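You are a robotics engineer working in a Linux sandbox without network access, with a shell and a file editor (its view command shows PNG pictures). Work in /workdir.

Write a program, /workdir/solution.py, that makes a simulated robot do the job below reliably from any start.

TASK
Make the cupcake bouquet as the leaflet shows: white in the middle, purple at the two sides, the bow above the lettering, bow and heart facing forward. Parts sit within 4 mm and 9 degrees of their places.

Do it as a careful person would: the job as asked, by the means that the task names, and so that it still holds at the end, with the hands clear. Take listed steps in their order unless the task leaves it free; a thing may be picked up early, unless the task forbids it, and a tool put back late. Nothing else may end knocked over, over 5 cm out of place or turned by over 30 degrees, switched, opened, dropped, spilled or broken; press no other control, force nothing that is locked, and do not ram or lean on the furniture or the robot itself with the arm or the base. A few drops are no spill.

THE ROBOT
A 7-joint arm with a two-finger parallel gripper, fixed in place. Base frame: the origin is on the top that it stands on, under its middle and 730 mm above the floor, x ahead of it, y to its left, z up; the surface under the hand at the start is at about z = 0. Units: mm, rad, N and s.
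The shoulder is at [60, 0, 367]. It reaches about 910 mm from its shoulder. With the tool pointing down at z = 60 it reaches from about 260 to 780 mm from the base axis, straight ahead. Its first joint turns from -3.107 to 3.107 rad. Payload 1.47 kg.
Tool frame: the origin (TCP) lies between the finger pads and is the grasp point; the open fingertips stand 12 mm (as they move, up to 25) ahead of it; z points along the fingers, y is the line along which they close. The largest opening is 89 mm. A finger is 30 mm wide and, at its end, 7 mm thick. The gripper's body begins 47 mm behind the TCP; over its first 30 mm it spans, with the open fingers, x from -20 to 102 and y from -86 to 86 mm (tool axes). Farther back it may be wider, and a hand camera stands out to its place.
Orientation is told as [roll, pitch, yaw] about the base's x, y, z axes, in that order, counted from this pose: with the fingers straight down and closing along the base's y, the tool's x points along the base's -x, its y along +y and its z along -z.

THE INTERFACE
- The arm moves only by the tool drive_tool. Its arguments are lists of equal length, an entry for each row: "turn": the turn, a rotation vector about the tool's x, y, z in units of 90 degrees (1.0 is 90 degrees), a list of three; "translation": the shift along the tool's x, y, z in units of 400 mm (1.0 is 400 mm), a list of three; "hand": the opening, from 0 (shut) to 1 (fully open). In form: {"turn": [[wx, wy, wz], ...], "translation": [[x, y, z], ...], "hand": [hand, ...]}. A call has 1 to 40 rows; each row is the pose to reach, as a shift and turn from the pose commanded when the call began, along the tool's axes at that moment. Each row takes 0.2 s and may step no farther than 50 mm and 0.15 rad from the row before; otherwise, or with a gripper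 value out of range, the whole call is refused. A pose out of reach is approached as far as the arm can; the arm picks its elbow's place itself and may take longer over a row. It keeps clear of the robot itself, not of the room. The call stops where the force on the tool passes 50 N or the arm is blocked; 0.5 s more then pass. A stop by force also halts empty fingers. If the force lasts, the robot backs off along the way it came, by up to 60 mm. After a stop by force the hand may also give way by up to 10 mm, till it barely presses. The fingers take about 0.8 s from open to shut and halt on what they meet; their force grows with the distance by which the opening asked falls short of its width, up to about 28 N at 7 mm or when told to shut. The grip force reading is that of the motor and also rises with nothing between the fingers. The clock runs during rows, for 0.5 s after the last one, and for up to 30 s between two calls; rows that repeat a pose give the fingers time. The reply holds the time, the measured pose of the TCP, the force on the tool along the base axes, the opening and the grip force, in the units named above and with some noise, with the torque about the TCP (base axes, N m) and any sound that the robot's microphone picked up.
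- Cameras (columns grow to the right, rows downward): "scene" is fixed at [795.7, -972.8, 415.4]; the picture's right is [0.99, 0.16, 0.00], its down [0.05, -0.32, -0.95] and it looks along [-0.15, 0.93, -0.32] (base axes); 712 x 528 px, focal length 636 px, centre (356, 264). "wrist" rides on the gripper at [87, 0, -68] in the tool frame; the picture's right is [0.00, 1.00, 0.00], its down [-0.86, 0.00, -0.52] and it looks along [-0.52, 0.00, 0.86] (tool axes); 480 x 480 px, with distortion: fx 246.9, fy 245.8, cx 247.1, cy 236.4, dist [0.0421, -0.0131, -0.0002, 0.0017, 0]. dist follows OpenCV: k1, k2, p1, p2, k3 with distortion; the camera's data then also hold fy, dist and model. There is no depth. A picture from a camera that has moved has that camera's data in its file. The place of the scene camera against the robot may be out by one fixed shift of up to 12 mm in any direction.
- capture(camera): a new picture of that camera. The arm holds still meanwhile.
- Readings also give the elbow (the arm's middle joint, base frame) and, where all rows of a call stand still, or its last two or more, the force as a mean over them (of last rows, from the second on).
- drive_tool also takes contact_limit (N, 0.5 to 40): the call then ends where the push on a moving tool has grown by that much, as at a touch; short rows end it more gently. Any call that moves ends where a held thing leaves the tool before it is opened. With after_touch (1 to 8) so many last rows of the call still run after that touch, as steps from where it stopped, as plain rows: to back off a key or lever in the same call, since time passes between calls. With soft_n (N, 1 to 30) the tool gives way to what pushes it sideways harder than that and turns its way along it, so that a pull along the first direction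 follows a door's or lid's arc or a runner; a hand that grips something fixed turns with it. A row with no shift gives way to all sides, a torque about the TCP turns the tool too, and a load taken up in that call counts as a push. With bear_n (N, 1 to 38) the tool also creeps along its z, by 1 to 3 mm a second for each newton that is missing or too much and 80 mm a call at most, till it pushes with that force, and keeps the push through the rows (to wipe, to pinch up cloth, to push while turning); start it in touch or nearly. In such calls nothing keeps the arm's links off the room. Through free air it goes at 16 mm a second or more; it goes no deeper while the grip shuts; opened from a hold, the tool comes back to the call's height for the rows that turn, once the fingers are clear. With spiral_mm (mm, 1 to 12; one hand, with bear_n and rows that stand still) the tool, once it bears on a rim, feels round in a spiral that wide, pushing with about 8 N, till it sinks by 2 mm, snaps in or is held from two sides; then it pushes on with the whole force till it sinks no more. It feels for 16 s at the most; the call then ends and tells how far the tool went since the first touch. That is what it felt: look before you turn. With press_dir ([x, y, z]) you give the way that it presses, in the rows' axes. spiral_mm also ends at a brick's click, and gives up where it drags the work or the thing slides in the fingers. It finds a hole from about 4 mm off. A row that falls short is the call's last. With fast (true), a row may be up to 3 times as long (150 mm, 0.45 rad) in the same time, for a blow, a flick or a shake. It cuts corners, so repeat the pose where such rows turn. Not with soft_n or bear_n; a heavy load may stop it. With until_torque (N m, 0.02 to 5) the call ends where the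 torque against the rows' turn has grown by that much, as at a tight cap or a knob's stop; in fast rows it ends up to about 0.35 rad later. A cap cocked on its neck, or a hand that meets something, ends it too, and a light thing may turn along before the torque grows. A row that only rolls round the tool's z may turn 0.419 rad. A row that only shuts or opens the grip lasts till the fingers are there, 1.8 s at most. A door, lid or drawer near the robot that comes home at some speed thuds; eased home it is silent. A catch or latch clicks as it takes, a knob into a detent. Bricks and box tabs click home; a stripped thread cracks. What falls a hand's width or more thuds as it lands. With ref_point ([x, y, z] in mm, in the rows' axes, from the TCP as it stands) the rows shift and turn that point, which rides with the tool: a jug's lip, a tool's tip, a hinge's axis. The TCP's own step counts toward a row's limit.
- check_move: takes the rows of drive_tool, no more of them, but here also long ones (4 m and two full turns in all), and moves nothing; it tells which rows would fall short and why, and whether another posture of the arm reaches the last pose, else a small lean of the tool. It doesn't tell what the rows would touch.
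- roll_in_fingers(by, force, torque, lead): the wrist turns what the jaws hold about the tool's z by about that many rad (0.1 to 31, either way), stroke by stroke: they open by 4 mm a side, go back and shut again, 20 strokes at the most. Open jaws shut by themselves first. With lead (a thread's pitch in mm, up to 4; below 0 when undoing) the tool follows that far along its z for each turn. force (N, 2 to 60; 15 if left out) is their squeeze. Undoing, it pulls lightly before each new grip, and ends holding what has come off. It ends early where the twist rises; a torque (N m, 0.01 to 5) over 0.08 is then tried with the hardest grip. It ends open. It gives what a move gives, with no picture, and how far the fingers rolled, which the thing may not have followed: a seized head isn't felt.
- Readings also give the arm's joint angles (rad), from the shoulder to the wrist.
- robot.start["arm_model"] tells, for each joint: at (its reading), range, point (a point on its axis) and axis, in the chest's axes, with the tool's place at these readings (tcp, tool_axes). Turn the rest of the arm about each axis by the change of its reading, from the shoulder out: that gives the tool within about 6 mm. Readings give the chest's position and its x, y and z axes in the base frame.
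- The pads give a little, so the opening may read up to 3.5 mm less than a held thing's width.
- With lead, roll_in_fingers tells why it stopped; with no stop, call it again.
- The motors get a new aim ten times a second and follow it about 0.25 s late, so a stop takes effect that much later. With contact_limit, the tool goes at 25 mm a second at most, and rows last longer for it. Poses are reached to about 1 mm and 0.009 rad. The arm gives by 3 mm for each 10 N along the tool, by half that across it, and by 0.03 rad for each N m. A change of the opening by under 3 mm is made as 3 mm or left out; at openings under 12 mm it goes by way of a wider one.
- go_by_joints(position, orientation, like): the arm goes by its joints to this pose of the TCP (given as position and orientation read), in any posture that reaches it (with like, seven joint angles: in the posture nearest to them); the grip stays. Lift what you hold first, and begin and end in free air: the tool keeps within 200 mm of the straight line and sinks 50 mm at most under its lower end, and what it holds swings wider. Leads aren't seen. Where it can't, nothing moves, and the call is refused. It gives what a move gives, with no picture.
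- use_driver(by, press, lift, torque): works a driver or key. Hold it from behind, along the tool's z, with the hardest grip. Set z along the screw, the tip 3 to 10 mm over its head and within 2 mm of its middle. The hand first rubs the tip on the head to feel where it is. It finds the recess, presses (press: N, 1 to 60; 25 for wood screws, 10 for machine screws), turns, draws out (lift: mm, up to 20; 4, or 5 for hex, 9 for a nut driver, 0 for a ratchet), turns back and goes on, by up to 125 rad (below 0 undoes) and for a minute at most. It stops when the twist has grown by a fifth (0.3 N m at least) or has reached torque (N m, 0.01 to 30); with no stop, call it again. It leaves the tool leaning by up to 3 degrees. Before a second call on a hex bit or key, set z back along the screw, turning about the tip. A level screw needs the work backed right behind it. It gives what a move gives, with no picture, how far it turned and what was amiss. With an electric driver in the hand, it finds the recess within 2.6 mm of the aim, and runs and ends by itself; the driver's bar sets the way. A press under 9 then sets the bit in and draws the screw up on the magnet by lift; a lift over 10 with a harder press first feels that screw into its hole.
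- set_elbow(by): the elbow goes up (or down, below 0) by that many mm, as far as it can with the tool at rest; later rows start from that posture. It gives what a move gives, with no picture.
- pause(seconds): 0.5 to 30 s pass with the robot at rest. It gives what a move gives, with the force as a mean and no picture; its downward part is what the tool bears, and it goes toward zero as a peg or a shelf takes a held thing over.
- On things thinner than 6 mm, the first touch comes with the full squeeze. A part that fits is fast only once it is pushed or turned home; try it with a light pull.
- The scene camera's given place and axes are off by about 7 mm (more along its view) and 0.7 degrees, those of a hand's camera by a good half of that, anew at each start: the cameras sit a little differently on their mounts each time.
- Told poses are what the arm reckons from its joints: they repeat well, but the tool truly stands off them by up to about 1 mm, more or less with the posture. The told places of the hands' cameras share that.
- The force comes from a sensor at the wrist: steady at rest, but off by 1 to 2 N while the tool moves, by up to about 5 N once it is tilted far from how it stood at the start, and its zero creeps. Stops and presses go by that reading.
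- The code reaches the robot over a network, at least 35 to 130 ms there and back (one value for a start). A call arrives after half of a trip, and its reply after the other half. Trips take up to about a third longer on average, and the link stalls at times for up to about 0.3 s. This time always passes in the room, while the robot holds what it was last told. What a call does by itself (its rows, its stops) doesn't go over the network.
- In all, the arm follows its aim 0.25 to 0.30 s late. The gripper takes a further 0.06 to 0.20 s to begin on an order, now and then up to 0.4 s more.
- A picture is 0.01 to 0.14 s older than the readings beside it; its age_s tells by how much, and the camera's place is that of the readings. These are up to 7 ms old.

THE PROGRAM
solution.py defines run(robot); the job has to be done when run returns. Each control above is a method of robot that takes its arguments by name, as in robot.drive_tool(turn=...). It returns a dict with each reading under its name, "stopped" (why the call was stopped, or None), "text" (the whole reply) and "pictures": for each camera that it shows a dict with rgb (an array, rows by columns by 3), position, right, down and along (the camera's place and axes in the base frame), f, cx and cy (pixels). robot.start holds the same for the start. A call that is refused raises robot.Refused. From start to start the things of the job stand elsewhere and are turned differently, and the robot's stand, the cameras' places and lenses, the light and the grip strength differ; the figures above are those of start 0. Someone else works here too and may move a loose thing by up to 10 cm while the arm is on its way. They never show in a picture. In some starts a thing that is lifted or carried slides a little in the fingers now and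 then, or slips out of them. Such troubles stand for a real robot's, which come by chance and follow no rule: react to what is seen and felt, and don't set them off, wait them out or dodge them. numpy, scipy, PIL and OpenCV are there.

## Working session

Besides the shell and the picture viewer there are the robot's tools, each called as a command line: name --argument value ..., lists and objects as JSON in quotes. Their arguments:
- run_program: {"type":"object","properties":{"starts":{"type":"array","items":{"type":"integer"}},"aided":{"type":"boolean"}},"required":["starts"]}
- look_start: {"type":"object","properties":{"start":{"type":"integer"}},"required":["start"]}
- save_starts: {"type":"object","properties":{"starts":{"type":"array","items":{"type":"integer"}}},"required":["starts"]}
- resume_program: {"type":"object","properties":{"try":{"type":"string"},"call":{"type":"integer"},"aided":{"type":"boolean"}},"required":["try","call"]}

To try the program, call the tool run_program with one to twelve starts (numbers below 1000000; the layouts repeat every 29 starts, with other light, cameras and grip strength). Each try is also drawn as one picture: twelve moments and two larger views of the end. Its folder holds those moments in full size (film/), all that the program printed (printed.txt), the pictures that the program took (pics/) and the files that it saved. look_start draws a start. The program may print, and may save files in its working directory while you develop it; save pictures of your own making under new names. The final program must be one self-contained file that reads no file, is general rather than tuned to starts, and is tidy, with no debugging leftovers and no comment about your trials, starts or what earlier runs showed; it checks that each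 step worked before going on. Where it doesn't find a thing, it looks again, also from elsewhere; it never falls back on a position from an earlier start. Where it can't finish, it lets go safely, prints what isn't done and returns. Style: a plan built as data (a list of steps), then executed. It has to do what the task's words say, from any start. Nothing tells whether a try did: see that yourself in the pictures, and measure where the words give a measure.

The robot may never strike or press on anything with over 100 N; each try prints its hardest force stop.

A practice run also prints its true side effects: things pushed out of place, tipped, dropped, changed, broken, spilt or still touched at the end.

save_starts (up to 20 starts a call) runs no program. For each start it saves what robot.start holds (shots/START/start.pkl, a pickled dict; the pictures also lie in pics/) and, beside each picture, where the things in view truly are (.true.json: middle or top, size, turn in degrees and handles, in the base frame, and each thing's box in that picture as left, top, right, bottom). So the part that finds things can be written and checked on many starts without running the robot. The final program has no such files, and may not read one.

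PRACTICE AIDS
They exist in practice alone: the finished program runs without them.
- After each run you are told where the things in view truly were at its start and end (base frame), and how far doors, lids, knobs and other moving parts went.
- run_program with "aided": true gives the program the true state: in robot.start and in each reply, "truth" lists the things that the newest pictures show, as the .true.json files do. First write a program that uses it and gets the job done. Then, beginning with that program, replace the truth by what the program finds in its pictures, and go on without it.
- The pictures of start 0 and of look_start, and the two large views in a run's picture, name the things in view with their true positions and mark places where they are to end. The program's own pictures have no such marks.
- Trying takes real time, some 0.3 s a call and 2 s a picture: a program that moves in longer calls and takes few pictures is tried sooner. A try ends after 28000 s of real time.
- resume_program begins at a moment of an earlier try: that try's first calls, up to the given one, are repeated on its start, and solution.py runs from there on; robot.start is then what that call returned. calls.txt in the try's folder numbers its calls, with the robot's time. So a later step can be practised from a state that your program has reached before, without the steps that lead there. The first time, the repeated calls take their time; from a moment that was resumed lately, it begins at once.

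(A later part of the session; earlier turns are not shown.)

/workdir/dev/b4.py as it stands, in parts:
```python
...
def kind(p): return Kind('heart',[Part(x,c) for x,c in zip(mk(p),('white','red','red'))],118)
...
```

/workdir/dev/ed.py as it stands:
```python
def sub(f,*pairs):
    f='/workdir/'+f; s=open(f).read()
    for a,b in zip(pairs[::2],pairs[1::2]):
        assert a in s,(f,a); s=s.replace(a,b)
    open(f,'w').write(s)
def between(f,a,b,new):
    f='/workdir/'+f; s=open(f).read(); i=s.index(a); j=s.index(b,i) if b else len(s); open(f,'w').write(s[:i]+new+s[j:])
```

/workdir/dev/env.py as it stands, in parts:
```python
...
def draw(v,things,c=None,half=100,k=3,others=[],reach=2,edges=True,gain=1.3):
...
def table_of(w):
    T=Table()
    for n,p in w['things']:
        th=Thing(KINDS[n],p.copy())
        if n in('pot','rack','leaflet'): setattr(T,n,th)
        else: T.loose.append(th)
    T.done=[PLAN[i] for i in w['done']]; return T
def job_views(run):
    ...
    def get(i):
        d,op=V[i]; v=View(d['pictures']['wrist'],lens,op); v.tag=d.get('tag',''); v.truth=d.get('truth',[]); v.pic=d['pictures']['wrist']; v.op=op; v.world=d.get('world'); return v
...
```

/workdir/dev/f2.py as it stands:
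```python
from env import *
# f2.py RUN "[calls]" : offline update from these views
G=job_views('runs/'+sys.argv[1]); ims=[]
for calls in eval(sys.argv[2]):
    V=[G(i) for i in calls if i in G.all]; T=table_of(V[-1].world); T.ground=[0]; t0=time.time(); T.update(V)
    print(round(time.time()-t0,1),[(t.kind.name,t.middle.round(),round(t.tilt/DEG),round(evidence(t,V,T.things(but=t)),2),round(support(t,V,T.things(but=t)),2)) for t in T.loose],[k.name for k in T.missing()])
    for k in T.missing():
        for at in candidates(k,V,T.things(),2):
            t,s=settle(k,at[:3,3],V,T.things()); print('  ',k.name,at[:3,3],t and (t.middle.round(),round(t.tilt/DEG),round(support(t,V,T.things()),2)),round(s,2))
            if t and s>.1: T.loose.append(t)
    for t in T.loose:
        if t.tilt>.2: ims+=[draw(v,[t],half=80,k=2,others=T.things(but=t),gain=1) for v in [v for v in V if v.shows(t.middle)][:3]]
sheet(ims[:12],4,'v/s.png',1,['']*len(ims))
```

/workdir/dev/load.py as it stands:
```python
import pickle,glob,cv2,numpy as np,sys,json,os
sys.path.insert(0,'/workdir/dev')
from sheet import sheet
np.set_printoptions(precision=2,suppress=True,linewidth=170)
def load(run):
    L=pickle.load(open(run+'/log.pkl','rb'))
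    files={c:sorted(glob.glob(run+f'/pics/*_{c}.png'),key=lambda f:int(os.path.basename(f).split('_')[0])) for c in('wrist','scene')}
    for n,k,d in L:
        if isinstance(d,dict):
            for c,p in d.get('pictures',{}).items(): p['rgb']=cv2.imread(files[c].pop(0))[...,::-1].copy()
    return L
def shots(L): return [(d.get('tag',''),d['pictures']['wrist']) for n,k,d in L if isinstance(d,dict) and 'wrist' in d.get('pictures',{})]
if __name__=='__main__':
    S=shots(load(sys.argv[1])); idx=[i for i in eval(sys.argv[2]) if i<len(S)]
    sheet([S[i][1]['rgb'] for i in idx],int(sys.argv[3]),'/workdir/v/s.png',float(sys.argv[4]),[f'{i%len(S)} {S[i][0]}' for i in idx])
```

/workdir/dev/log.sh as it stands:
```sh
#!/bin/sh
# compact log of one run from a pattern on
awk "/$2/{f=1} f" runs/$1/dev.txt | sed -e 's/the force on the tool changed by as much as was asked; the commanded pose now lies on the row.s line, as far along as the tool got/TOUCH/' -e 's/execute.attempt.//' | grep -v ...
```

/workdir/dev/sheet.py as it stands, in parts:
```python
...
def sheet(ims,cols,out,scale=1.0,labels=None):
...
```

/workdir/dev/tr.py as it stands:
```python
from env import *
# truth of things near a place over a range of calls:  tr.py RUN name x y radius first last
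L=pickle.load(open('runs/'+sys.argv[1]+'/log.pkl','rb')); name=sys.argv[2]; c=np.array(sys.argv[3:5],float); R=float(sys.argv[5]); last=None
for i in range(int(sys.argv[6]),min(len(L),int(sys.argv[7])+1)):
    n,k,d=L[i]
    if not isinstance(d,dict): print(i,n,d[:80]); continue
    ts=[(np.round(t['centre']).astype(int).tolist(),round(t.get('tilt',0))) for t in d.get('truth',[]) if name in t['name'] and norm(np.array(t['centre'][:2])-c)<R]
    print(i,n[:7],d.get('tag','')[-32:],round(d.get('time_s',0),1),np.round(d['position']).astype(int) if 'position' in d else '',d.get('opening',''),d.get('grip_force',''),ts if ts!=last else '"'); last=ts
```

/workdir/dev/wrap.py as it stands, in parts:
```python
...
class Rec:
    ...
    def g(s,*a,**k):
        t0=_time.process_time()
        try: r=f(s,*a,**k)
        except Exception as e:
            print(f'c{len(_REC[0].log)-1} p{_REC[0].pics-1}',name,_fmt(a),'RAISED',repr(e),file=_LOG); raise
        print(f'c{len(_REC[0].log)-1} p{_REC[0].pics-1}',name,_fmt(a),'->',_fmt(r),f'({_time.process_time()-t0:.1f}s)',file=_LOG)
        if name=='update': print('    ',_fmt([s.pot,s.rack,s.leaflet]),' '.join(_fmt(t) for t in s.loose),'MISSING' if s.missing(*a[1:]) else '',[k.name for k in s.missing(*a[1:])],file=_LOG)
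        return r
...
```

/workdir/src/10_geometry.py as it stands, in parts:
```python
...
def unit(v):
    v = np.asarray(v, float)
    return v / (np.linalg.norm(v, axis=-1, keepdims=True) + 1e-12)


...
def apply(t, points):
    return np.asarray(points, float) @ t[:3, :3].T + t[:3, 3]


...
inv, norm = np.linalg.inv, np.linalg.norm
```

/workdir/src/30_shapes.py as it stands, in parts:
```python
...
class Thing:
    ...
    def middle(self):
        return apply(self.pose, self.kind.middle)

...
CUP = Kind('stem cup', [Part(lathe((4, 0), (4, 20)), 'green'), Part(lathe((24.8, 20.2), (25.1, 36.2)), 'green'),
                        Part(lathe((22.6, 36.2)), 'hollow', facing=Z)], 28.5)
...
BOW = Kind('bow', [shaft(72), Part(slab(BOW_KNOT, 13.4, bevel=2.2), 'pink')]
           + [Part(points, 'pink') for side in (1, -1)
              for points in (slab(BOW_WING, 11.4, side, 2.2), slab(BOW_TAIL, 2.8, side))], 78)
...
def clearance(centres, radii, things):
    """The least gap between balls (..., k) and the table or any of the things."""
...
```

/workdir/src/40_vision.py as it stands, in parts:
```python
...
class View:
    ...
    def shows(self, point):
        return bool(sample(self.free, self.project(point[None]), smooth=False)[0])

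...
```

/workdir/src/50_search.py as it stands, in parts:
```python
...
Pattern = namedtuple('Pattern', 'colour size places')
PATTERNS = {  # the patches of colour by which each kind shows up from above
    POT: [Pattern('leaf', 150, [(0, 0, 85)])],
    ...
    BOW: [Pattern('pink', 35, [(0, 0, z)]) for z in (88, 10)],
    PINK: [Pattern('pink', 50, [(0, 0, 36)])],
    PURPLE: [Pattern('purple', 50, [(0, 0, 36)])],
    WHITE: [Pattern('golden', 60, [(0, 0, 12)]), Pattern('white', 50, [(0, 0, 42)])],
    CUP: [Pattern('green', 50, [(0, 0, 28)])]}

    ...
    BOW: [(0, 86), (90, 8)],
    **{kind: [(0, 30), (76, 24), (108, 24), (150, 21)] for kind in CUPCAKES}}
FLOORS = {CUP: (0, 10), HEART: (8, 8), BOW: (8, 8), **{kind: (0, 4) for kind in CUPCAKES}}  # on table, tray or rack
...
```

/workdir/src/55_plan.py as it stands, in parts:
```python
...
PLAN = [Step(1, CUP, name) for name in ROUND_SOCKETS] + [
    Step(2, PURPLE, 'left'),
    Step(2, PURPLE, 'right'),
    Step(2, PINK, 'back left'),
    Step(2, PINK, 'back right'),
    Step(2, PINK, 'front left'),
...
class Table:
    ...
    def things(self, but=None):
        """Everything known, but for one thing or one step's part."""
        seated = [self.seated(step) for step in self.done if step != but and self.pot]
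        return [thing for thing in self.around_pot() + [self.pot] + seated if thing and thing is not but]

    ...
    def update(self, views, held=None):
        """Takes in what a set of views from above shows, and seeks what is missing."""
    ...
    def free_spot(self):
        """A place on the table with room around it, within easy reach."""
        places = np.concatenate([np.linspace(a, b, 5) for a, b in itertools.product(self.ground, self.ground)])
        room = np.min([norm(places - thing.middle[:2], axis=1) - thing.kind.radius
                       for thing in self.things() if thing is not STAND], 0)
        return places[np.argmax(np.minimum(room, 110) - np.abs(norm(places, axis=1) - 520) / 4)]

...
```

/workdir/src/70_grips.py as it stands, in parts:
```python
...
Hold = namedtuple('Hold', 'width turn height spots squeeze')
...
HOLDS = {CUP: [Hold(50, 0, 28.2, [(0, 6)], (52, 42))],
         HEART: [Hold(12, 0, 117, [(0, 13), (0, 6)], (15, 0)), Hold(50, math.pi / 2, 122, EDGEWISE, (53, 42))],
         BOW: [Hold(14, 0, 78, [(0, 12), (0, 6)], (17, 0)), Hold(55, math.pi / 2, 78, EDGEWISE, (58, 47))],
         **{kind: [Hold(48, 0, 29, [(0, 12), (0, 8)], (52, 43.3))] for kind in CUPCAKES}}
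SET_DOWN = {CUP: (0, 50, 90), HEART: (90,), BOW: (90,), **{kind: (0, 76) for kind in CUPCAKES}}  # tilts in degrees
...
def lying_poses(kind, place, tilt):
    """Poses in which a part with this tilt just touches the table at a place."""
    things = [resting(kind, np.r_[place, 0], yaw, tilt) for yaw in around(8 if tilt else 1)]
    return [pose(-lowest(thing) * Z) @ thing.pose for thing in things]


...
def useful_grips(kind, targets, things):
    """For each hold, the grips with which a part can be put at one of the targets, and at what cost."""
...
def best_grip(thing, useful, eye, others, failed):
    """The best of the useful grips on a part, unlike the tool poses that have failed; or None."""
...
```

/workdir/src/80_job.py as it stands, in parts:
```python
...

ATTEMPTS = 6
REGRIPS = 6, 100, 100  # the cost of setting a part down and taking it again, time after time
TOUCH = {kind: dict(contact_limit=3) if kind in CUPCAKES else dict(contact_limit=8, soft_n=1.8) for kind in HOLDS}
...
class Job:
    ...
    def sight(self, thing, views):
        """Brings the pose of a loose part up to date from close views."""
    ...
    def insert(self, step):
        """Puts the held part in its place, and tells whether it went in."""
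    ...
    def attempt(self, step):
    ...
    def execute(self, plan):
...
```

```bash
cd /workdir; dev/log.sh 040_start27 "" 70 170 | grep -v "on pot"; cat runs/040_start27/printed.txt
```

```text
c2 p0 begin [] -> None (0.1s)
   grip cost 1.4 w 12 open 28 lean 15 [ 1.11  0.2   0.04  2.15 -0.24  0.95 -0.83]
c5 p1 sight [<heart [283.9 377.8 128. ] t0.2> [V]] -> 0.71 (0.1s)
c8 p2 sight [<heart [284.2 377.5 128. ] t0.1> [V V]] -> 0.64 (0.2s)
   held 0.00 12.0 27.8 [0. 0. 0.] [-0. -0. -0.] 
NOTE dev drop lift
   held 0.00 0.0 23.0 [0. 0. 0.] [ 0. -0.  0.] 
c19 p4 measure_held [] RAISED Lost('the heart is not where it was')
c19 p4 take [<heart [284.2 377.5 128. ] t0.1> [[[12 0 117 [[0 13] [0 6]] [15 0]] A A] [[50 1.57 122 [[0 10] [0 4] [-11 4] [11 4]] [53 42]] A A]]] RAISED Lost('the heart i
c19 p4 attempt [heart@back] RAISED Lost('the heart is not where it was')
c27 p7 find_missing [heart [289.99 380.82 218.02]] -> None (2.7s)
c33 p10 sight [<heart [414.6 385.2   6.8] t92.7> [V V V]] -> 0.85 (0.1s)
   grip cost 17.2 w 50 open 66 lean -90 [ 0.84  0.57 -0.04  1.99  0.13  0.61  0.63]
c36 p11 sight [<heart [414.6 385.3   6.8] t92.8> [V V V V]] -> 0.85 (0.1s)
c39 p12 sight [<heart [414.8 385.3   6.4] t93.1> [V V V V V]] -> 0.77 (0.2s)
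   lift NOTE [45.  0. 42.]
   held 0.00 49.9 27.7 [0. 0. 0.] [-0.  0.  0.] 
   held 0.00 49.9 27.0 [0. 0. 0.] [-0.  0.  0.] 
   pot 0.38 [-0. -0. -0.  0. -0.  0.]
   held 0.00 49.9 27.7 [0. 0. 0.] [ 0. -0.  0.] 
   pot 0.35 [-0. -0. -0.  0. -0.  0.]
   held 0.00 49.9 27.2 [0. 0. 0.] [0. 0. 0.] 
56 STOP insert/lower_into/resists/slide stopped in row 12: TOUCH None [3.4, 0.6, 2.2]
   tug 5.217818823150398 True
c59 p16 insert [heart@back] -> True (0.3s)
   seat heart back 1 score 0.82 tilt 0.4 0.5 [-0.5  -1.61  1.74] 
c60 p17 check_seat [heart@back [V]] -> None (0.0s)
   grip cost 1.8 w 14 open 30 lean 15 [ 0.97  0.17  0.03  2.33 -0.31  0.78 -0.89]
c65 p18 sight [<bow [323.  312.9  86. ] t0.0> [V]] -> 0.60 (0.1s)
c68 p19 sight [<bow [322.9 313.5  86. ] t0.0> [V V]] -> 0.64 (0.2s)
   held 0.00 14.0 28.2 [0. 0. 0.] [0. 0. 0.] 
NOTE dev drop lift
   held 0.00 0.0 20.1 [0. 0. 0.] [-0. -0. -0.] 
c79 p21 measure_held [] RAISED Lost('the bow is not where it was')
c79 p21 take [<bow [322.9 313.5  86. ] t0.0> [[[14 0 78 [[0 12] [0 6]] [17 0]] A A] [[55 1.57 78 [[0 10] [0 4] [-11 4] [11 4]] [58 47]] A A]]] RAISED Lost('the bow is not
c79 p21 attempt [bow@front] RAISED Lost('the bow is not where it was')
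c87 p24 find_missing [bow [317.   318.65 175.98]] -> None (1.3s)
c95 p27 sight [<bow [206.4 148.4   7.9] t86.8> [V V V]] -> 0.75 (0.1s)
   grip cost 18.6 w 55 open 71 lean -60 [ 0.79  0.17  0.07  2.66 -0.1   0.78 -0.03]
c98 p28 sight [<bow [206.4 148.5   7.5] t87.2> [V V V V]] -> 0.78 (0.2s)
c101 p29 sight [<bow [206.4 148.6   7.3] t87.4> [V V V V V]] -> 0.80 (0.3s)
   held 0.00 55.6 27.5 [0. 0. 0.] [ 0. -0.  0.] 
   held 0.00 55.6 27.8 [0. 0. 0.] [-0.  0. -0.] 
   pot 0.41 [-0.43  0.1   0.    0.   -0.   -0.14]
   held 0.00 55.6 27.5 [0. 0. 0.] [-0. -0. -0.] 
   pot 0.42 [-0.52  0.33 -0.    0.01 -0.   -0.11]
   held 0.00 55.6 27.4 [0. 0. 0.] [ 0. -0. -0.] 
117 STOP insert/lower_into/resists/slide stopped in row 5: TOUCH None [-1.0, 1.8, 4.2]
   tug 0.9445108637999198 True
c120 p33 insert [bow@front] -> True (0.4s)
   seat bow front 1 score 0.65 tilt 1.8 1.8 [-0.62 -1.17  1.01] 
c121 p34 check_seat [bow@front [V]] -> None (0.0s)
c129 p37 inspect_pot [] -> [V V V] (0.8s)
   seat purple cupcake left 3 score 0.49 tilt 2.5 2.6 [-0.34 -0.78 -0.79] 
c129 p37 check_seat [purple cupcake@left [V V V]] -> None (0.1s)
   seat purple cupcake right 3 score 0.65 tilt 1.8 1.8 [ 1.09 -0.99 -0.11] 
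c129 p37 check_seat [purple cupcake@right [V V V]] -> None (0.1s)
   seat pink cupcake back left 3 score 0.60 tilt 1.3 1.5 [ 0.1   0.35 -0.31] 
c129 p37 check_seat [pink cupcake@back left [V V V]] -> None (0.0s)
   seat pink cupcake back right 3 score 0.67 tilt 1.1 1.1 [ 1.46 -0.67 -0.3 ] 
c129 p37 check_seat [pink cupcake@back right [V V V]] -> None (0.1s)
   seat pink cupcake front left 3 score 0.55 tilt 1.5 1.5 [-0.16 -0.07 -0.6 ] 
c129 p37 check_seat [pink cupcake@front left [V V V]] -> None (0.1s)
   seat pink cupcake front right 3 score 0.59 tilt 3.7 4.0 [ 0.26  1.33 -0.07] 
c129 p37 check_seat [pink cupcake@front right [V V V]] -> None (0.1s)
   seat white cupcake middle 3 score 0.63 tilt 3.3 3.3 [0.08 0.97 0.86] 
c129 p37 check_seat [white cupcake@middle [V V V]] -> None (0.1s)
   seat heart back 3 score 0.64 tilt 0.2 0.4 [-0.44  0.45  0.53] 
c129 p37 check_seat [heart@back [V V V]] -> None (0.1s)
   seat bow front 3 score 0.62 tilt 1.0 1.0 [-0.46 -0.77  0.29] 
```

```bash
cd /workdir && cat > dev/b6.py <<'E'
from env import *
ims=[];names=[]
for run in ['037_start27','040_start27','037_start6','037_start26']:
    G=job_views('runs/'+run); got=[]
    for i,tag in G.all.items():
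        w=G.L[i][2].get('world')
        if not w or len(w['done'])<14: continue
        T=table_of(w); b=[t for t in T.things() if t.kind is BOW]
        if not b: continue
        v=G(i); b=b[0]
        if v.shows(b.middle) and norm(v.eye-b.middle)<260: got.append((norm(v.eye-b.middle),i,b))
    for d,i,b in sorted(got,key=lambda g:g[0])[:6]:
        v=G(i); h=int(250*42/d); ims.append(cv2.resize(draw(v,[],c=b.middle,half=h,k=3,gain=1.1),(250,250))); names.append(f'{run[2:]} {i} {np.round(unit(apply(inv(b.pose),v.eye)-b.kind.middle),1)}')
sheet(ims,6,'v/s.png',1,names)
E
python3 dev/b6.py
```

```text
(no output)
```

View /workdir/v/s.png

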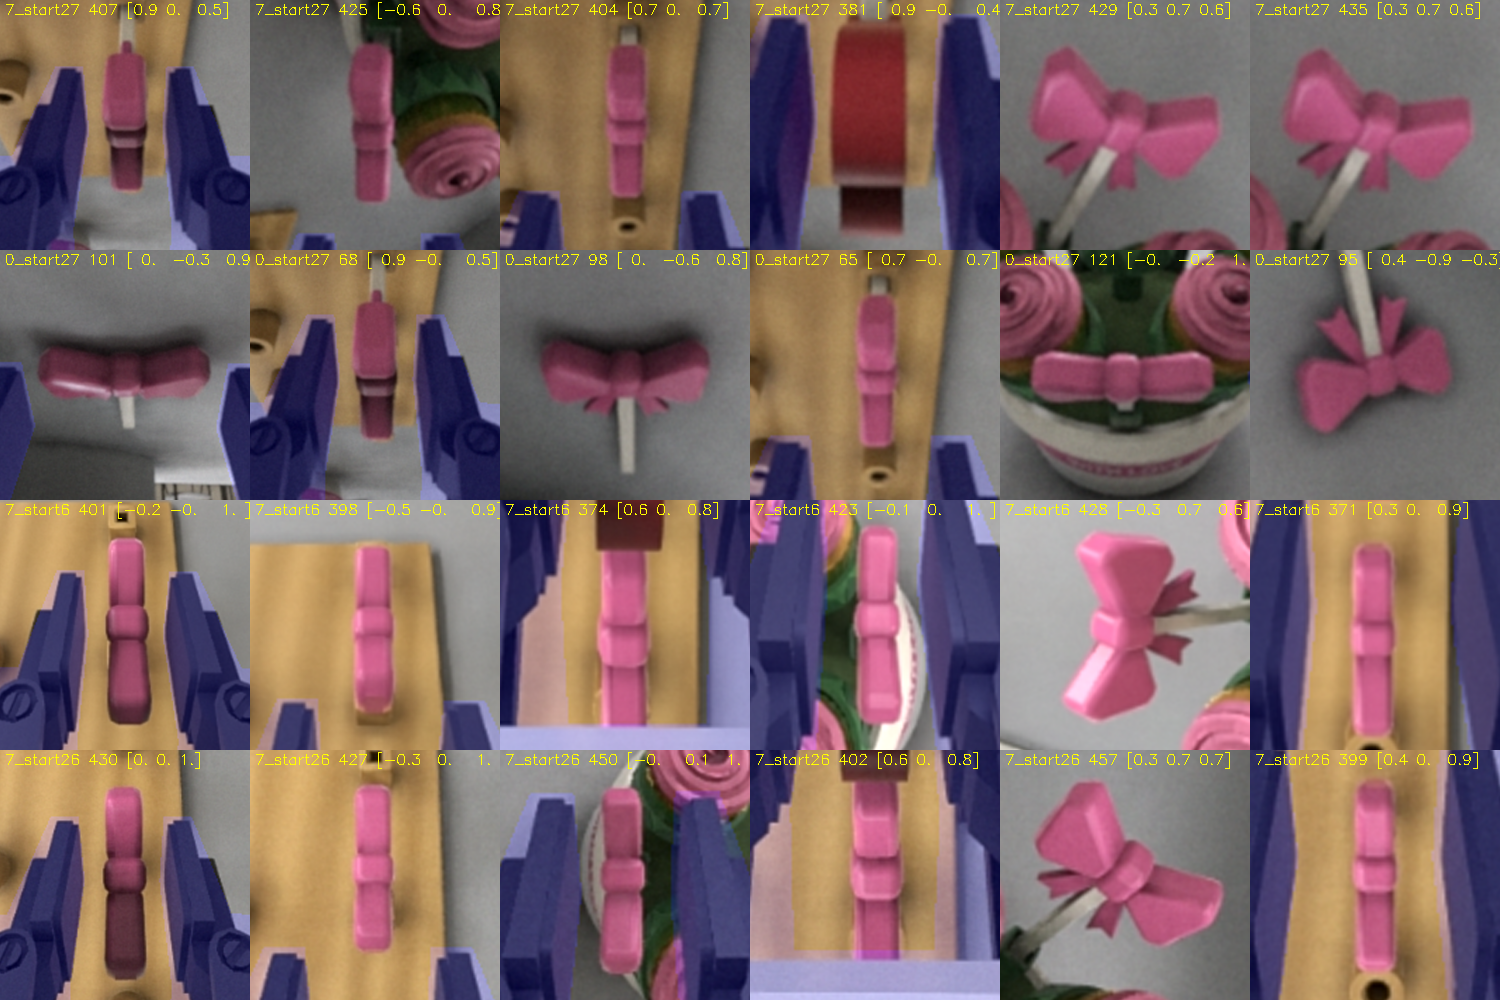

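```bash
cd /workdir && grep -H "measure_held.*RAISED" runs/0[23]*/dev.txt | grep -v 039 | cut -c1-150; grep -H "left the tool" runs/0[23]*/dev.txt | cut -c1-120; python3 dev/mkr.py 037_start27 14 "{'heart':[('lift',(-9,4,0))],'bow':[('hover',(4,-5,0))]}"; sed -i 's/^ATTEMPTS = 6/ATTEMPTS = 4/' solution.py
```

```text
runs/032_start20/dev.txt:c86 p33 measure_held [] RAISED Lost('the heart is not where it was')
runs/034_start0/dev.txt:c143 p47 measure_held [] RAISED Lost('the stem cup is not where it was')
runs/037_start21/dev.txt:c336 p102 measure_held [] RAISED Lost('the pink cupcake is not where it was')
runs/028_start11/dev.txt:249 STOP execute/attempt/fetch/take/close_on/grip stopped in row 1: the held thing left the too
runs/028_start11/dev.txt:326 STOP execute/attempt/fetch/take/close_on/grip stopped in row 1: the held thing left the too
runs/034_start0/dev.txt:142 STOP execute/attempt/insert/hover_over/go_to_work/go/travel/<genexpr>/swing the held thing l
runs/034_start0/dev.txt:307 STOP execute/attempt/insert/lower_into/slide stopped in row 10: the held thing left the tool
runs/034_start9/dev.txt:230 STOP execute/attempt/fetch/take/close_on/grip stopped in row 1: the held thing left the tool
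runs/035_start10/dev.txt:269 STOP execute/attempt/fetch/take/close_on/grip stopped in row 1: the held thing left the too
runs/035_start12/dev.txt:205 STOP execute/attempt/fetch/take/withdraw/slide stopped in row 1: the held thing left the to
runs/035_start12/dev.txt:273 STOP execute/attempt/fetch/take/close_on/grip stopped in row 1: the held thing left the too
runs/035_start12/dev.txt:344 STOP execute/attempt/fetch/take/close_on/grip stopped in row 1: the held thing left the too
runs/035_start28/dev.txt:206 STOP execute/attempt/fetch/take/close_on/grip stopped in row 1: the held thing left the too
runs/036_start19/dev.txt:263 STOP execute/attempt/fetch/take/close_on/grip stopped in row 1: the held thing left the too
runs/036_start23/dev.txt:275 STOP execute/attempt/fetch/take/close_on/grip stopped in row 1: the held thing left the too
runs/036_start23/dev.txt:316 STOP execute/attempt/fetch/take/close_on/grip stopped in row 1: the held thing left the too
runs/036_start23/dev.txt:364 STOP execute/attempt/fetch/take/close_on/grip stopped in row 1: the held thing left the too
runs/037_start21/dev.txt:335 STOP execute/attempt/fetch/take/withdraw/slide stopped in row 5: the held thing left the to
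runs/037_start21/dev.txt:435 STOP execute/attempt/fetch/put_down/let_down/slide stopped in row 35: the held thing left t
runs/037_start24/dev.txt:203 STOP execute/attempt/fetch/take/close_on/grip stopped in row 1: the held thing left the too
runs/037_start24/dev.txt:258 STOP execute/attempt/fetch/take/close_on/grip stopped in row 1: the held thing left the too
runs/037_start5/dev.txt:234 STOP execute/attempt/fetch/take/close_on/grip stopped in row 1: the held thing left the tool
runs/037_start5/dev.txt:280 STOP execute/attempt/fetch/take/close_on/grip stopped in row 1: the held thing left the tool
runs/037_start5/dev.txt:308 STOP execute/attempt/fetch/take/withdraw/slide stopped in row 1: the held thing left the too
runs/037_start7/dev.txt:225 STOP execute/attempt/fetch/take/close_on/grip stopped in row 1: the held thing left the tool
runs/037_start7/dev.txt:335 STOP execute/attempt/fetch/take/close_on/grip stopped in row 1: the held thing left the tool
375
```

resume_program --try "037_start27" --call 375 --aided true

```text
start 27: the program ran to its end; ended at 688 s after 131 calls; force stops 0; side effects: none; picture: runs/041_start27/film.png
truly, at the start (base frame, mm): bouquet pot middle [455.0, -124.0, 59.0], turned 148.0 degrees; green stem cup middle [169.0, -4.0, 19.0], turned -71.0 degrees; green stem cup middle [297.0, 215.0, 29.0], turned -58.0 degrees; green stem cup middle [360.0, 254.0, 29.0], turned -58.0 degrees; green stem cup middle [248.0, 44.0, 19.0], turned 40.0 degrees; green stem cup middle [333.0, 4.0, 19.0], turned -37.0 degrees; green stem cup middle [492.0, 142.0, 15.0], turned -157.0 degrees; green stem cup middle [397.0, 195.0, 29.0], turned -58.0 degrees; white rose cupcake middle [595.0, -325.0, 28.0], turned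 -131.0 degrees; purple rose cupcake middle [697.0, -316.0, 28.0], turned -84.0 degrees; pink rose cupcake middle [543.0, -279.0, 28.0], turned -37.0 degrees; pink rose cupcake middle [701.0, -417.0, 28.0], turned 10.0 degrees; purple rose cupcake middle [663.0, -140.0, 24.0], turned 128.0 degrees; pink rose cupcake middle [648.0, -371.0, 28.0], turned 104.0 degrees; pink rose cupcake middle [763.0, -177.0, 24.0], turned 27.0 degrees; pink bow pick middle [323.0, 314.0, 55.0], turned -58.0 degrees
truly, at the end (base frame, mm): bouquet pot middle [455.0, -124.0, 59.0], turned 148.0 degrees; green stem cup middle [453.0, -126.0, 117.0], turned -73.0 degrees; green stem cup middle [511.0, -95.0, 99.0], turned -151.0 degrees; green stem cup middle [451.0, -193.0, 99.0], turned -77.0 degrees; green stem cup middle [455.0, -60.0, 99.0], turned 9.0 degrees; green stem cup middle [396.0, -92.0, 99.0], turned -25.0 degrees; green stem cup middle [510.0, -161.0, 99.0], turned -167.0 degrees; green stem cup middle [395.0, -158.0, 99.0], turned -88.0 degrees; white rose cupcake middle [453.0, -127.0, 145.0], turned -135.0 degrees; purple rose cupcake middle [384.0, -84.0, 124.0], turned 51.0 degrees; pink rose cupcake middle [451.0, -206.0, 124.0], turned -46.0 degrees; pink rose cupcake middle [455.0, -47.0, 124.0], turned 103.0 degrees; purple rose cupcake middle [521.0, -168.0, 124.0], turned 116.0 degrees; pink rose cupcake middle [383.0, -165.0, 124.0], turned 117.0 degrees; pink rose cupcake middle [523.0, -88.0, 124.0], turned 60.0 degrees; pink bow pick middle [504.0, -44.0, 112.0], turned 148.0 degrees
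```

```bash
cd /workdir && cat > dev/brief.sh <<'E'
#!/bin/sh
grep -E "RAISED|STOP|REFUSED|Error|File|dev drop|grip cost|sight.*->|insert .*->|put_down|find_missing|gauge " runs/$1/dev.txt | grep -v "take .*RAISED\|approach .*RAISED\|insert .*RAISED\|attempt.*Lost\|resists" | sed -e 's/the force on the tool changed by as much as was asked; the commanded pose now lies on the row.s line, as far along as the tool got/TOUCH/' -e 's/execute.attempt.//' | cut -c1-${2:-150} | head -${3:-50}; cat runs/$1/printed.txt
E
chmod +x dev/brief.sh; dev/brief.sh 041_start27
```

```text
   grip cost 1.4 w 12 open 28 lean 15 [ 1.11  0.2   0.04  2.15 -0.24  0.95 -0.83]
c5 p1 sight [<heart [283.8 377.9 128. ] t0.2> [V]] -> 0.72 (0.1s)
c8 p2 sight [<heart [284.3 377.1 128. ] t0.2> [V V]] -> 0.67 (0.2s)
NOTE dev drop lift
c19 p4 measure_held [] RAISED Lost('the heart is not where it was')
c27 p7 find_missing [heart [274.66 381.99 218.38]] -> None (0.7s)
c33 p10 sight [<heart [208.8 481.8  24.2] t83.8> [V V V]] -> 0.84 (0.1s)
   grip cost 7.7 w 12 open 28 lean -45 [ 1.52  1.01 -0.02  1.25 -0.37  1.46 -0.5 ]
c36 p11 sight [<heart [209.  481.9  24.1] t83.9> [V V V V]] -> 0.82 (0.1s)
c39 p12 sight [<heart [209.2 481.9  24.1] t83.8> [V V V V V]] -> 0.79 (0.2s)
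c59 p16 insert [heart@back] -> True (0.3s)
   grip cost 1.8 w 14 open 30 lean 15 [ 0.97  0.17  0.03  2.33 -0.31  0.78 -0.89]
c64 p18 sight [<bow [323.1 313.   86. ] t0.0> [V]] -> 0.62 (0.1s)
c67 p19 sight [<bow [323.  313.2  86. ] t0.1> [V V]] -> 0.67 (0.2s)
NOTE dev drop hover
c79 p21 measure_held [] RAISED Lost('the bow is not where it was')
c87 p24 find_missing [bow [539.91   2.36 234.21]] -> None (2.4s)
c94 p27 sight [<bow [481.7  62.2   7.4] t86.8> [V V V]] -> 0.77 (0.1s)
   grip cost 21.3 w 55 open 71 lean -75 [-0.29  0.32  0.38  2.52 -0.98  0.25 -1.76]
c99 p28 sight [<bow [481.7  62.3   7.5] t86.7> [V V V V]] -> 0.79 (0.2s)
c102 p29 sight [<bow [481.7  62.3   7.2] t87.1> [V V V V V]] -> 0.81 (0.2s)
c122 p33 insert [bow@front] -> True (0.3s)
```

```bash
cd /workdir && python3 - <<'E'
import pickle,numpy as np
for run,a,b,nm in (('034_start0',138,146,'cup'),('032_start20',78,90,'heart')):
    L=pickle.load(open(f'runs/{run}/log.pkl','rb'))
    for i in range(a,b):
        n,k,d=L[i]
        if isinstance(d,dict) and 'position' in d: print(i,n,d['tag'][-35:],d['time_s'],np.round(d['position']),d['opening'],d.get('sound'),k.get('position','') and np.round(k['position']),[(t['centre'],t['tilt']) for t in d['truth'] if nm+' ' in t['name']+' ' and (t['tilt']>30 or nm=='heart')])
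E
python3 dev/mkr.py 037_start27 11 "{'pink cupcake':[('hover',(12,-9,0)),('hover',(-25,20,10))],'white cupcake':[('hover',(14,10,0))],'heart':[('hover',(10,10,0))]}"; sed -i 's/^ATTEMPTS = 6/ATTEMPTS = 4/' solution.py
```

```text
138 pause tch/take/close_on/await_steady_grip 190.7 [157. 229.  52.] 48.5 None  [([355.0, -27.0, 15.0], 45)]
139 drive_tool e/attempt/fetch/take/withdraw/slide 193.2 [157. 230. 103.] 48.1 None  [([158.0, 233.0, 80.0], 50), ([355.0, -27.0, 15.0], 45)]
141 go_by_joints o_to_work/go/travel/<genexpr>/swing 196.0 [324. 153. 131.] 48.1 None [325. 153. 132.] [([328.0, 157.0, 108.0], 51), ([355.0, -27.0, 15.0], 45)]
142 go_by_joints o_to_work/go/travel/<genexpr>/swing 197.7 [426.  -5. 168.] 41.2 None [439. -70. 182.] [([452.0, -46.0, 16.0], 45), ([355.0, -27.0, 15.0], 45)]
144 go_by_joints /views_of/go/travel/<genexpr>/swing 200.1 [454.  12. 233.] 41.2 None [454.  12. 232.] [([452.0, -46.0, 16.0], 45), ([355.0, -27.0, 15.0], 45)]
145 go_by_joints /views_of/go/travel/<genexpr>/swing 201.4 [485.   5. 315.] 41.2 None [485.   5. 315.] [([452.0, -46.0, 16.0], 45), ([355.0, -27.0, 15.0], 45)]
79 go_by_joints o_to_work/go/travel/<genexpr>/swing 123.3 [ 618. -354.  618.] 12.0 None [ 617. -354.  619.] []
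80 go_by_joints o_to_work/go/travel/<genexpr>/swing 125.0 [ 643. -389.  487.] 12.0 None [ 643. -389.  487.] []
81 go_by_joints o_to_work/go/travel/<genexpr>/swing 126.8 [ 663. -371.  341.] 12.0 None [ 663. -370.  341.] []
82 go_by_joints o_to_work/go/travel/<genexpr>/swing 128.4 [ 681. -317.  212.] 12.0 None [ 681. -317.  212.] []
85 go_by_joints o_to_work/go/travel/<genexpr>/swing 130.1 [ 428. -456.  270.] 12.0 None [ 427. -456.  270.] []
87 go_by_joints /views_of/go/travel/<genexpr>/swing 132.3 [ 468. -458.  286.] 12.0 None [ 468. -458.  286.] []
88 go_by_joints /views_of/go/travel/<genexpr>/swing 134.2 [ 473. -502.  315.] 12.0 None [ 474. -501.  315.] []
298
```

resume_program --try "037_start27" --call 298 --aided true

```text
start 27: the program ran to its end; ended at 826 s after 321 calls; force stops 0; side effects: none; picture: runs/042_start27/film.png
truly, at the start (base frame, mm): bouquet pot middle [455.0, -124.0, 59.0], turned 148.0 degrees; green stem cup middle [169.0, -4.0, 19.0], turned -71.0 degrees; green stem cup middle [297.0, 215.0, 29.0], turned -58.0 degrees; green stem cup middle [360.0, 254.0, 29.0], turned -58.0 degrees; green stem cup middle [248.0, 44.0, 19.0], turned 40.0 degrees; green stem cup middle [333.0, 4.0, 19.0], turned -37.0 degrees; green stem cup middle [492.0, 142.0, 15.0], turned -157.0 degrees; green stem cup middle [397.0, 195.0, 29.0], turned -58.0 degrees; white rose cupcake middle [595.0, -325.0, 28.0], turned -131.0 degrees; purple rose cupcake middle [697.0, -316.0, 28.0], turned -84.0 degrees; pink rose cupcake middle [543.0, -279.0, 28.0], turned -37.0 degrees; pink rose cupcake middle [701.0, -417.0, 28.0], turned 10.0 degrees; purple rose cupcake middle [663.0, -140.0, 24.0], turned 128.0 degrees; pink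 rose cupcake middle [648.0, -371.0, 28.0], turned 104.0 degrees; pink rose cupcake middle [763.0, -177.0, 24.0], turned 27.0 degrees; pink bow pick middle [323.0, 314.0, 55.0], turned -58.0 degrees
truly, at the end (base frame, mm): bouquet pot middle [455.0, -124.0, 59.0], turned 148.0 degrees; green stem cup middle [453.0, -126.0, 117.0], turned -74.0 degrees; green stem cup middle [511.0, -95.0, 99.0], turned -173.0 degrees; green stem cup middle [451.0, -193.0, 99.0], turned -77.0 degrees; green stem cup middle [455.0, -60.0, 99.0], turned 9.0 degrees; green stem cup middle [396.0, -92.0, 99.0], turned -24.0 degrees; green stem cup middle [510.0, -161.0, 99.0], turned -167.0 degrees; green stem cup middle [395.0, -158.0, 99.0], turned -88.0 degrees; white rose cupcake middle [487.0, -71.0, 140.0], turned 168.0 degrees; purple rose cupcake middle [385.0, -84.0, 124.0], turned 52.0 degrees; pink rose cupcake middle [450.0, -206.0, 125.0], turned -45.0 degrees; pink rose cupcake middle [453.0, -44.0, 125.0], turned 120.0 degrees; purple rose cupcake middle [521.0, -168.0, 124.0], turned 116.0 degrees; pink rose cupcake middle [383.0, -165.0, 124.0], turned 117.0 degrees; pink rose cupcake middle [511.0, -44.0, 24.0], turned 66.0 degrees; pink bow pick middle [323.0, 314.0, 55.0], turned -58.0 degrees
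Stopped because no pink cupcake was found. Not done: pink cupcake (front left), white cupcake (middle), heart (back), bow (front).
```

```bash
cd /workdir; dev/brief.sh 042_start27 140 100 | grep -v "grip cost [0-9]\.\|t0\.[0-9]> .*->"
```

```text
c8 p2 sight [<pink cupcake [ 762.1 -176.6   29.3] t7.8> [V V]] -> 0.69 (0.1s)
c11 p3 sight [<pink cupcake [ 761.7 -176.4   27.8] t7.2> [V V V]] -> 0.70 (0.1s)
NOTE dev drop hover
c23 p5 measure_held [] RAISED Lost('the pink cupcake is not where it was')
c81 p32 find_missing [pink cupcake [564.38 -82.34 230.77]] -> None (4.9s)
NOTE dev drop hover
c101 p36 measure_held [] RAISED Lost('the pink cupcake is not where it was')
c159 p63 find_missing [pink cupcake [526.31 -52.83 240.54]] -> None (7.2s)
c167 p66 sight [<pink cupcake [420.5  47.3  21.8] t74.9> [V V V]] -> 0.56 (2.3s)
   grip cost 10.3 w 48 open 64 lean 15 [ 1.17  0.78 -0.4   2.11 -0.58  1.08  2.55]
c171 p67 sight [<pink cupcake [420.6  47.4  21.7] t75.3> [V V V V]] -> 0.61 (0.1s)
c174 p68 sight [<pink cupcake [420.5  47.3  21.6] t75.2> [V V V V V]] -> 0.63 (0.2s)
c190 p72 insert [pink cupcake@front right] -> True (1.5s)
c195 p74 sight [<white cupcake [ 596.4 -325.5   34.1] t7.4> [V]] -> 0.59 (0.2s)
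201 STOP fetch/take/take/close_on/grip stopped in row 1: the held thing left the tool; the commanded pose is now the measured one None [0.1,
NOTE dev drop hover
c212 p77 measure_held [] RAISED Lost('the white cupcake is not where it was')
c220 p80 find_missing [white cupcake [ 466.86 -116.55  256.67]] -> None (14.5s)
c220 p80 attempt [white cupcake@middle] RAISED Trouble('no white cupcake can be gripped')
c270 p104 find_missing [pink cupcake] -> None (4.1s)
c270 p104 attempt [pink cupcake@front left] RAISED Trouble('no pink cupcake was found')
c320 p128 find_missing [pink cupcake] -> None (4.1s)
c320 p128 attempt [pink cupcake@front left] RAISED Trouble('no pink cupcake was found')
Stopped because no pink cupcake was found. Not done: pink cupcake (front left), white cupcake (middle), heart (back), bow (front).
```

```bash
cd /workdir && cat > dev/h8.py <<'E'
from env import *
# h8.py RUN first last x y z : crops of all views about a point
G=job_views('runs/'+sys.argv[1]); c=np.array(sys.argv[4:7],float); ims=[];names=[]
for i in G.all:
    if int(sys.argv[2])<=i<=int(sys.argv[3]) and (v:=G(i)).shows(c): ims.append(draw(v,[],c=c,half=70,k=1.8,gain=1.1)); names.append(f'{i} {v.eye.round()}')
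sheet(ims[:18],6,'v/s.png',1,names)
E
python3 dev/h8.py 042_start27 212 270 511 -44 50; python3 dev/tr.py 042_start27 cupcake 511 -44 50 211 212
```

```text
211 drive_t mpt/insert/hover_over/_drop/grip 682.3 [ 464 -116  273] 43.7 0.2 [([487, -71, 140], 84), ([511, -44, 24], 180)]
212 capture rt/hover_over/_drop/measure_held 0    "
```

View /workdir/v/s.png

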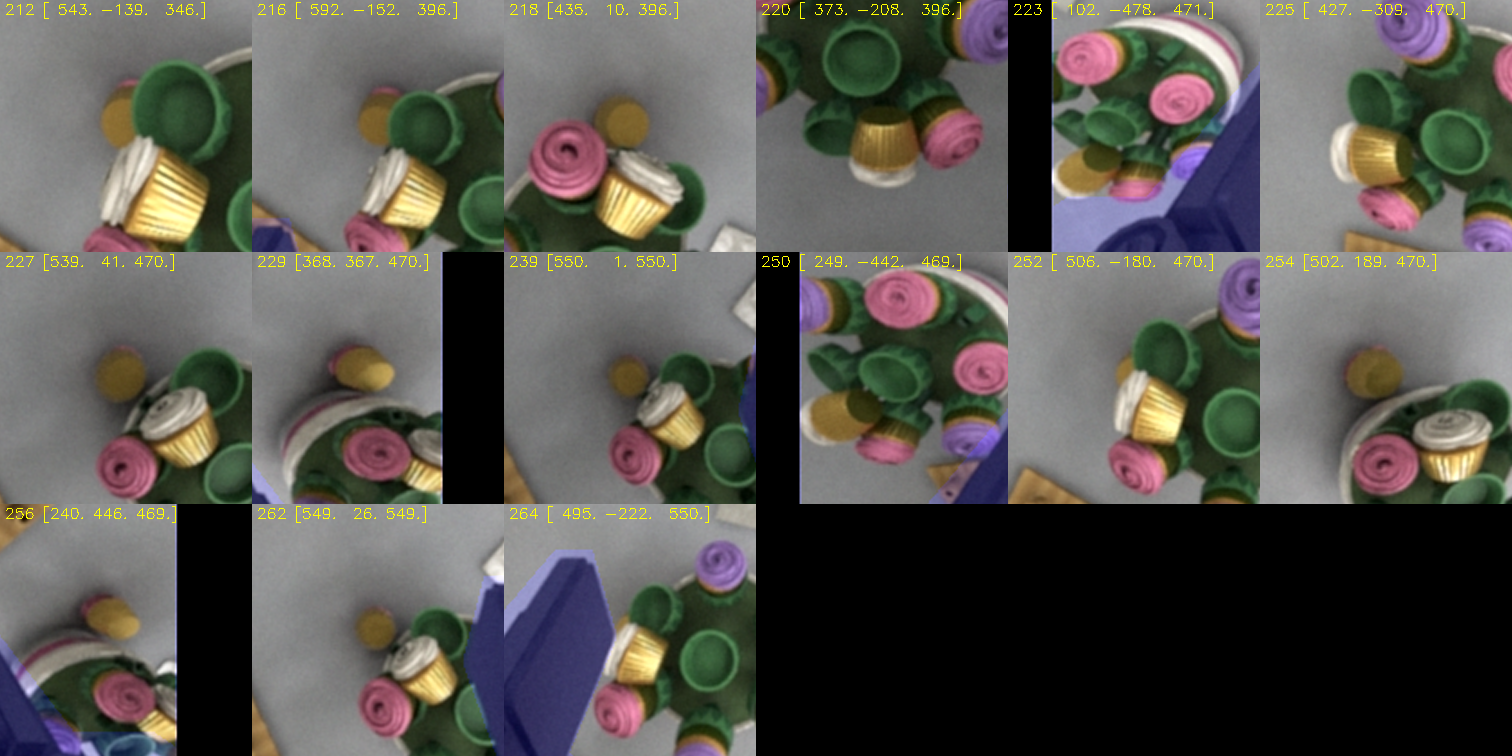

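```bash
cd /workdir && python3 - <<'E'
import sys; sys.path.insert(0,'dev')
from ed import *
sub('src/50_search.py','[(0, 30), (76, 24), (108, 24), (150, 21)]','[(0, 30), (76, 24), (108, 24), (180, 20), (150, 21)]',
"""    PINK: [Pattern('pink', 50, [(0, 0, 36)])],
    PURPLE: [Pattern('purple', 50, [(0, 0, 36)])],
    WHITE: [Pattern('golden', 60, [(0, 0, 12)]), Pattern('white', 50, [(0, 0, 42)])],
""","""    PINK: [Pattern('pink', 50, [(0, 0, 36)]), FOIL_CASE],
    PURPLE: [Pattern('purple', 50, [(0, 0, 36)]), FOIL_CASE],
    WHITE: [FOIL_CASE, Pattern('white', 50, [(0, 0, 42)])],
""","PATTERNS = {","FOIL_CASE = Pattern('golden', 60, [(0, 0, 12)])\nPATTERNS = {")
E
python3 dev/f2.py 042_start27 "[range(24,32),range(32,57),range(57,82),range(213,221),range(221,246)]"
cat > dev/w8.py <<'E'
from env import *
from multiprocessing import Pool
W=pickle.load(open('v/worlds.pkl','rb')); eye=np.array([87,0,-68.])
H0=dict(HOLDS); H1={**HOLDS,CUP:HOLDS[CUP][:1]+[Hold(50,math.pi/2,28.2,[(0,6),(-10,5),(10,5)],0)],PINK:HOLDS[PINK][:1]+[Hold(48,math.pi/2,29,[(0,6),(-9,6),(9,6)],0)]}
def work(s):
    out=Counter(); rng=np.random.default_rng(s)
    for n,tilts in ((5,(0,45,180)),(11,(0,76,180))):
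        T=table_of(W[s]); T.done=PLAN[:n]; step=PLAN[n]; T.ground=[t.middle[:2] for t in T.loose]; T.loose=[]
        for tilt in tilts:
            th=[]
            while len(th)<4:
                a=rng.uniform(0,6.3); pl=T.pot.middle[:2]+rng.uniform(90,125)*np.array([math.cos(a),math.sin(a)]); P=lying_poses(step.kind,pl,tilt); t=Thing(step.kind,P[rng.integers(len(P))])
                if clearance(t.middle[None,None]+Z*20,20,T.things())[0]>0: th.append(t)
            for h,H in enumerate((H0,H1)):
                HOLDS.update(H); U=[list(useful_grips(step.kind,lying_poses(step.kind,T.free_spot(),x),T.things())) for x in SET_DOWN[step.kind]]
                for t in th: out[step.kind.name,tilt,h]+=any(best_grip(t,u,eye,T.things(),[]) for u in U)
    return out
with Pool(2) as p: print(sorted(sum(p.map(work,[0,4,6,9,12,17,22,27]),Counter()).items()))
E
time python3 dev/w8.py
```

```text
2.2 [('pink cupcake', array([ 700., -417.,   32.]), 3, np.float64(0.47), np.float64(0.61)), ('heart', array([283., 377., 128.]), 2, np.float64(0.0), np.float64(0.0)), ('bow', array([322., 313.,  87.]), 2, np.float64(0.0), np.float64(0.0)), ('white cupcake', array([ 596., -325.,   33.]), 2, np.float64(0.58), np.float64(0.69)), ('pink cupcake', array([509., -42.,  17.]), 171, np.float64(0.53), np.float64(0.62))] []
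5.3 [('pink cupcake', array([ 700., -417.,   32.]), 3, np.float64(0.58), np.float64(0.75)), ('heart', array([283., 377., 128.]), 2, np.float64(0.68), np.float64(0.76)), ('bow', array([322., 313.,  87.]), 2, np.float64(0.55), np.float64(0.7)), ('white cupcake', array([ 596., -325.,   33.]), 2, np.float64(0.66), np.float64(0.76))] ['pink cupcake']
   pink cupcake [490.   0.   0.] None 0
   pink cupcake [515. -45.   0.] (array([516., -44.,  17.]), 172, np.float64(0.44)) 0.14
   pink cupcake [-385.  855.    0.] None 0
4.5 [('pink cupcake', array([ 700., -417.,   32.]), 3, np.float64(0.6), np.float64(0.77)), ('heart', array([283., 377., 128.]), 2, np.float64(0.6), np.float64(0.71)), ('bow', array([322., 313.,  87.]), 2, np.float64(0.64), np.float64(0.78)), ('white cupcake', array([ 596., -325.,   33.]), 2, np.float64(0.61), np.float64(0.7)), ('pink cupcake', array([513., -45.,  16.]), 169, np.float64(0.54), np.float64(0.64))] []
15.7 [('heart', array([283., 377., 128.]), 2, np.float64(0.0), np.float64(0.0)), ('bow', array([322., 313.,  87.]), 2, np.float64(0.11), np.float64(0.28)), ('pink cupcake', array([508., -46.,  16.]), 173, np.float64(0.65), np.float64(0.72))] ['white cupcake']
   white cupcake [550.   5.   0.] (array([546.,   1.,  26.]), 8, np.float64(0.06)) 0.04
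   white cupcake [ 230. -405.    0.] None 0
   white cupcake [405.  20.   0.] (array([395.,  22.,  28.]), 3, np.float64(0.1)) 0.05
   white cupcake [390. 275.   0.] (array([390., 274.,  29.]), 5, np.float64(0.07)) 0.04
5.8 [('heart', array([283., 377., 128.]), 2, np.float64(0.7), np.float64(0.78)), ('bow', array([322., 313.,  87.]), 2, np.float64(0.6), np.float64(0.73)), ('white cupcake', array([490., -69., 140.]), 81, np.float64(0.5), np.float64(0.62))] ['pink cupcake']
   pink cupcake [490.   0.   0.] None 0
   pink cupcake [510. -50.   0.] (array([512., -47.,  15.]), 171, np.float64(0.43)) 0.18
   pink cupcake [-385.  855.    0.] None 0
[(('pink cupcake', 0, 0), 31), (('pink cupcake', 0, 1), 32), (('pink cupcake', 76, 0), 17), (('pink cupcake', 76, 1), 27), (('pink cupcake', 180, 1), 24), (('stem cup', 0, 0), 30), (('stem cup', 0, 1), 31), (('stem cup', 45, 0), 23), (('stem cup', 45, 1), 28), (('stem cup', 180, 1), 22)]
real	2m2.625s
user	3m40.221s
sys	0m17.244s
```

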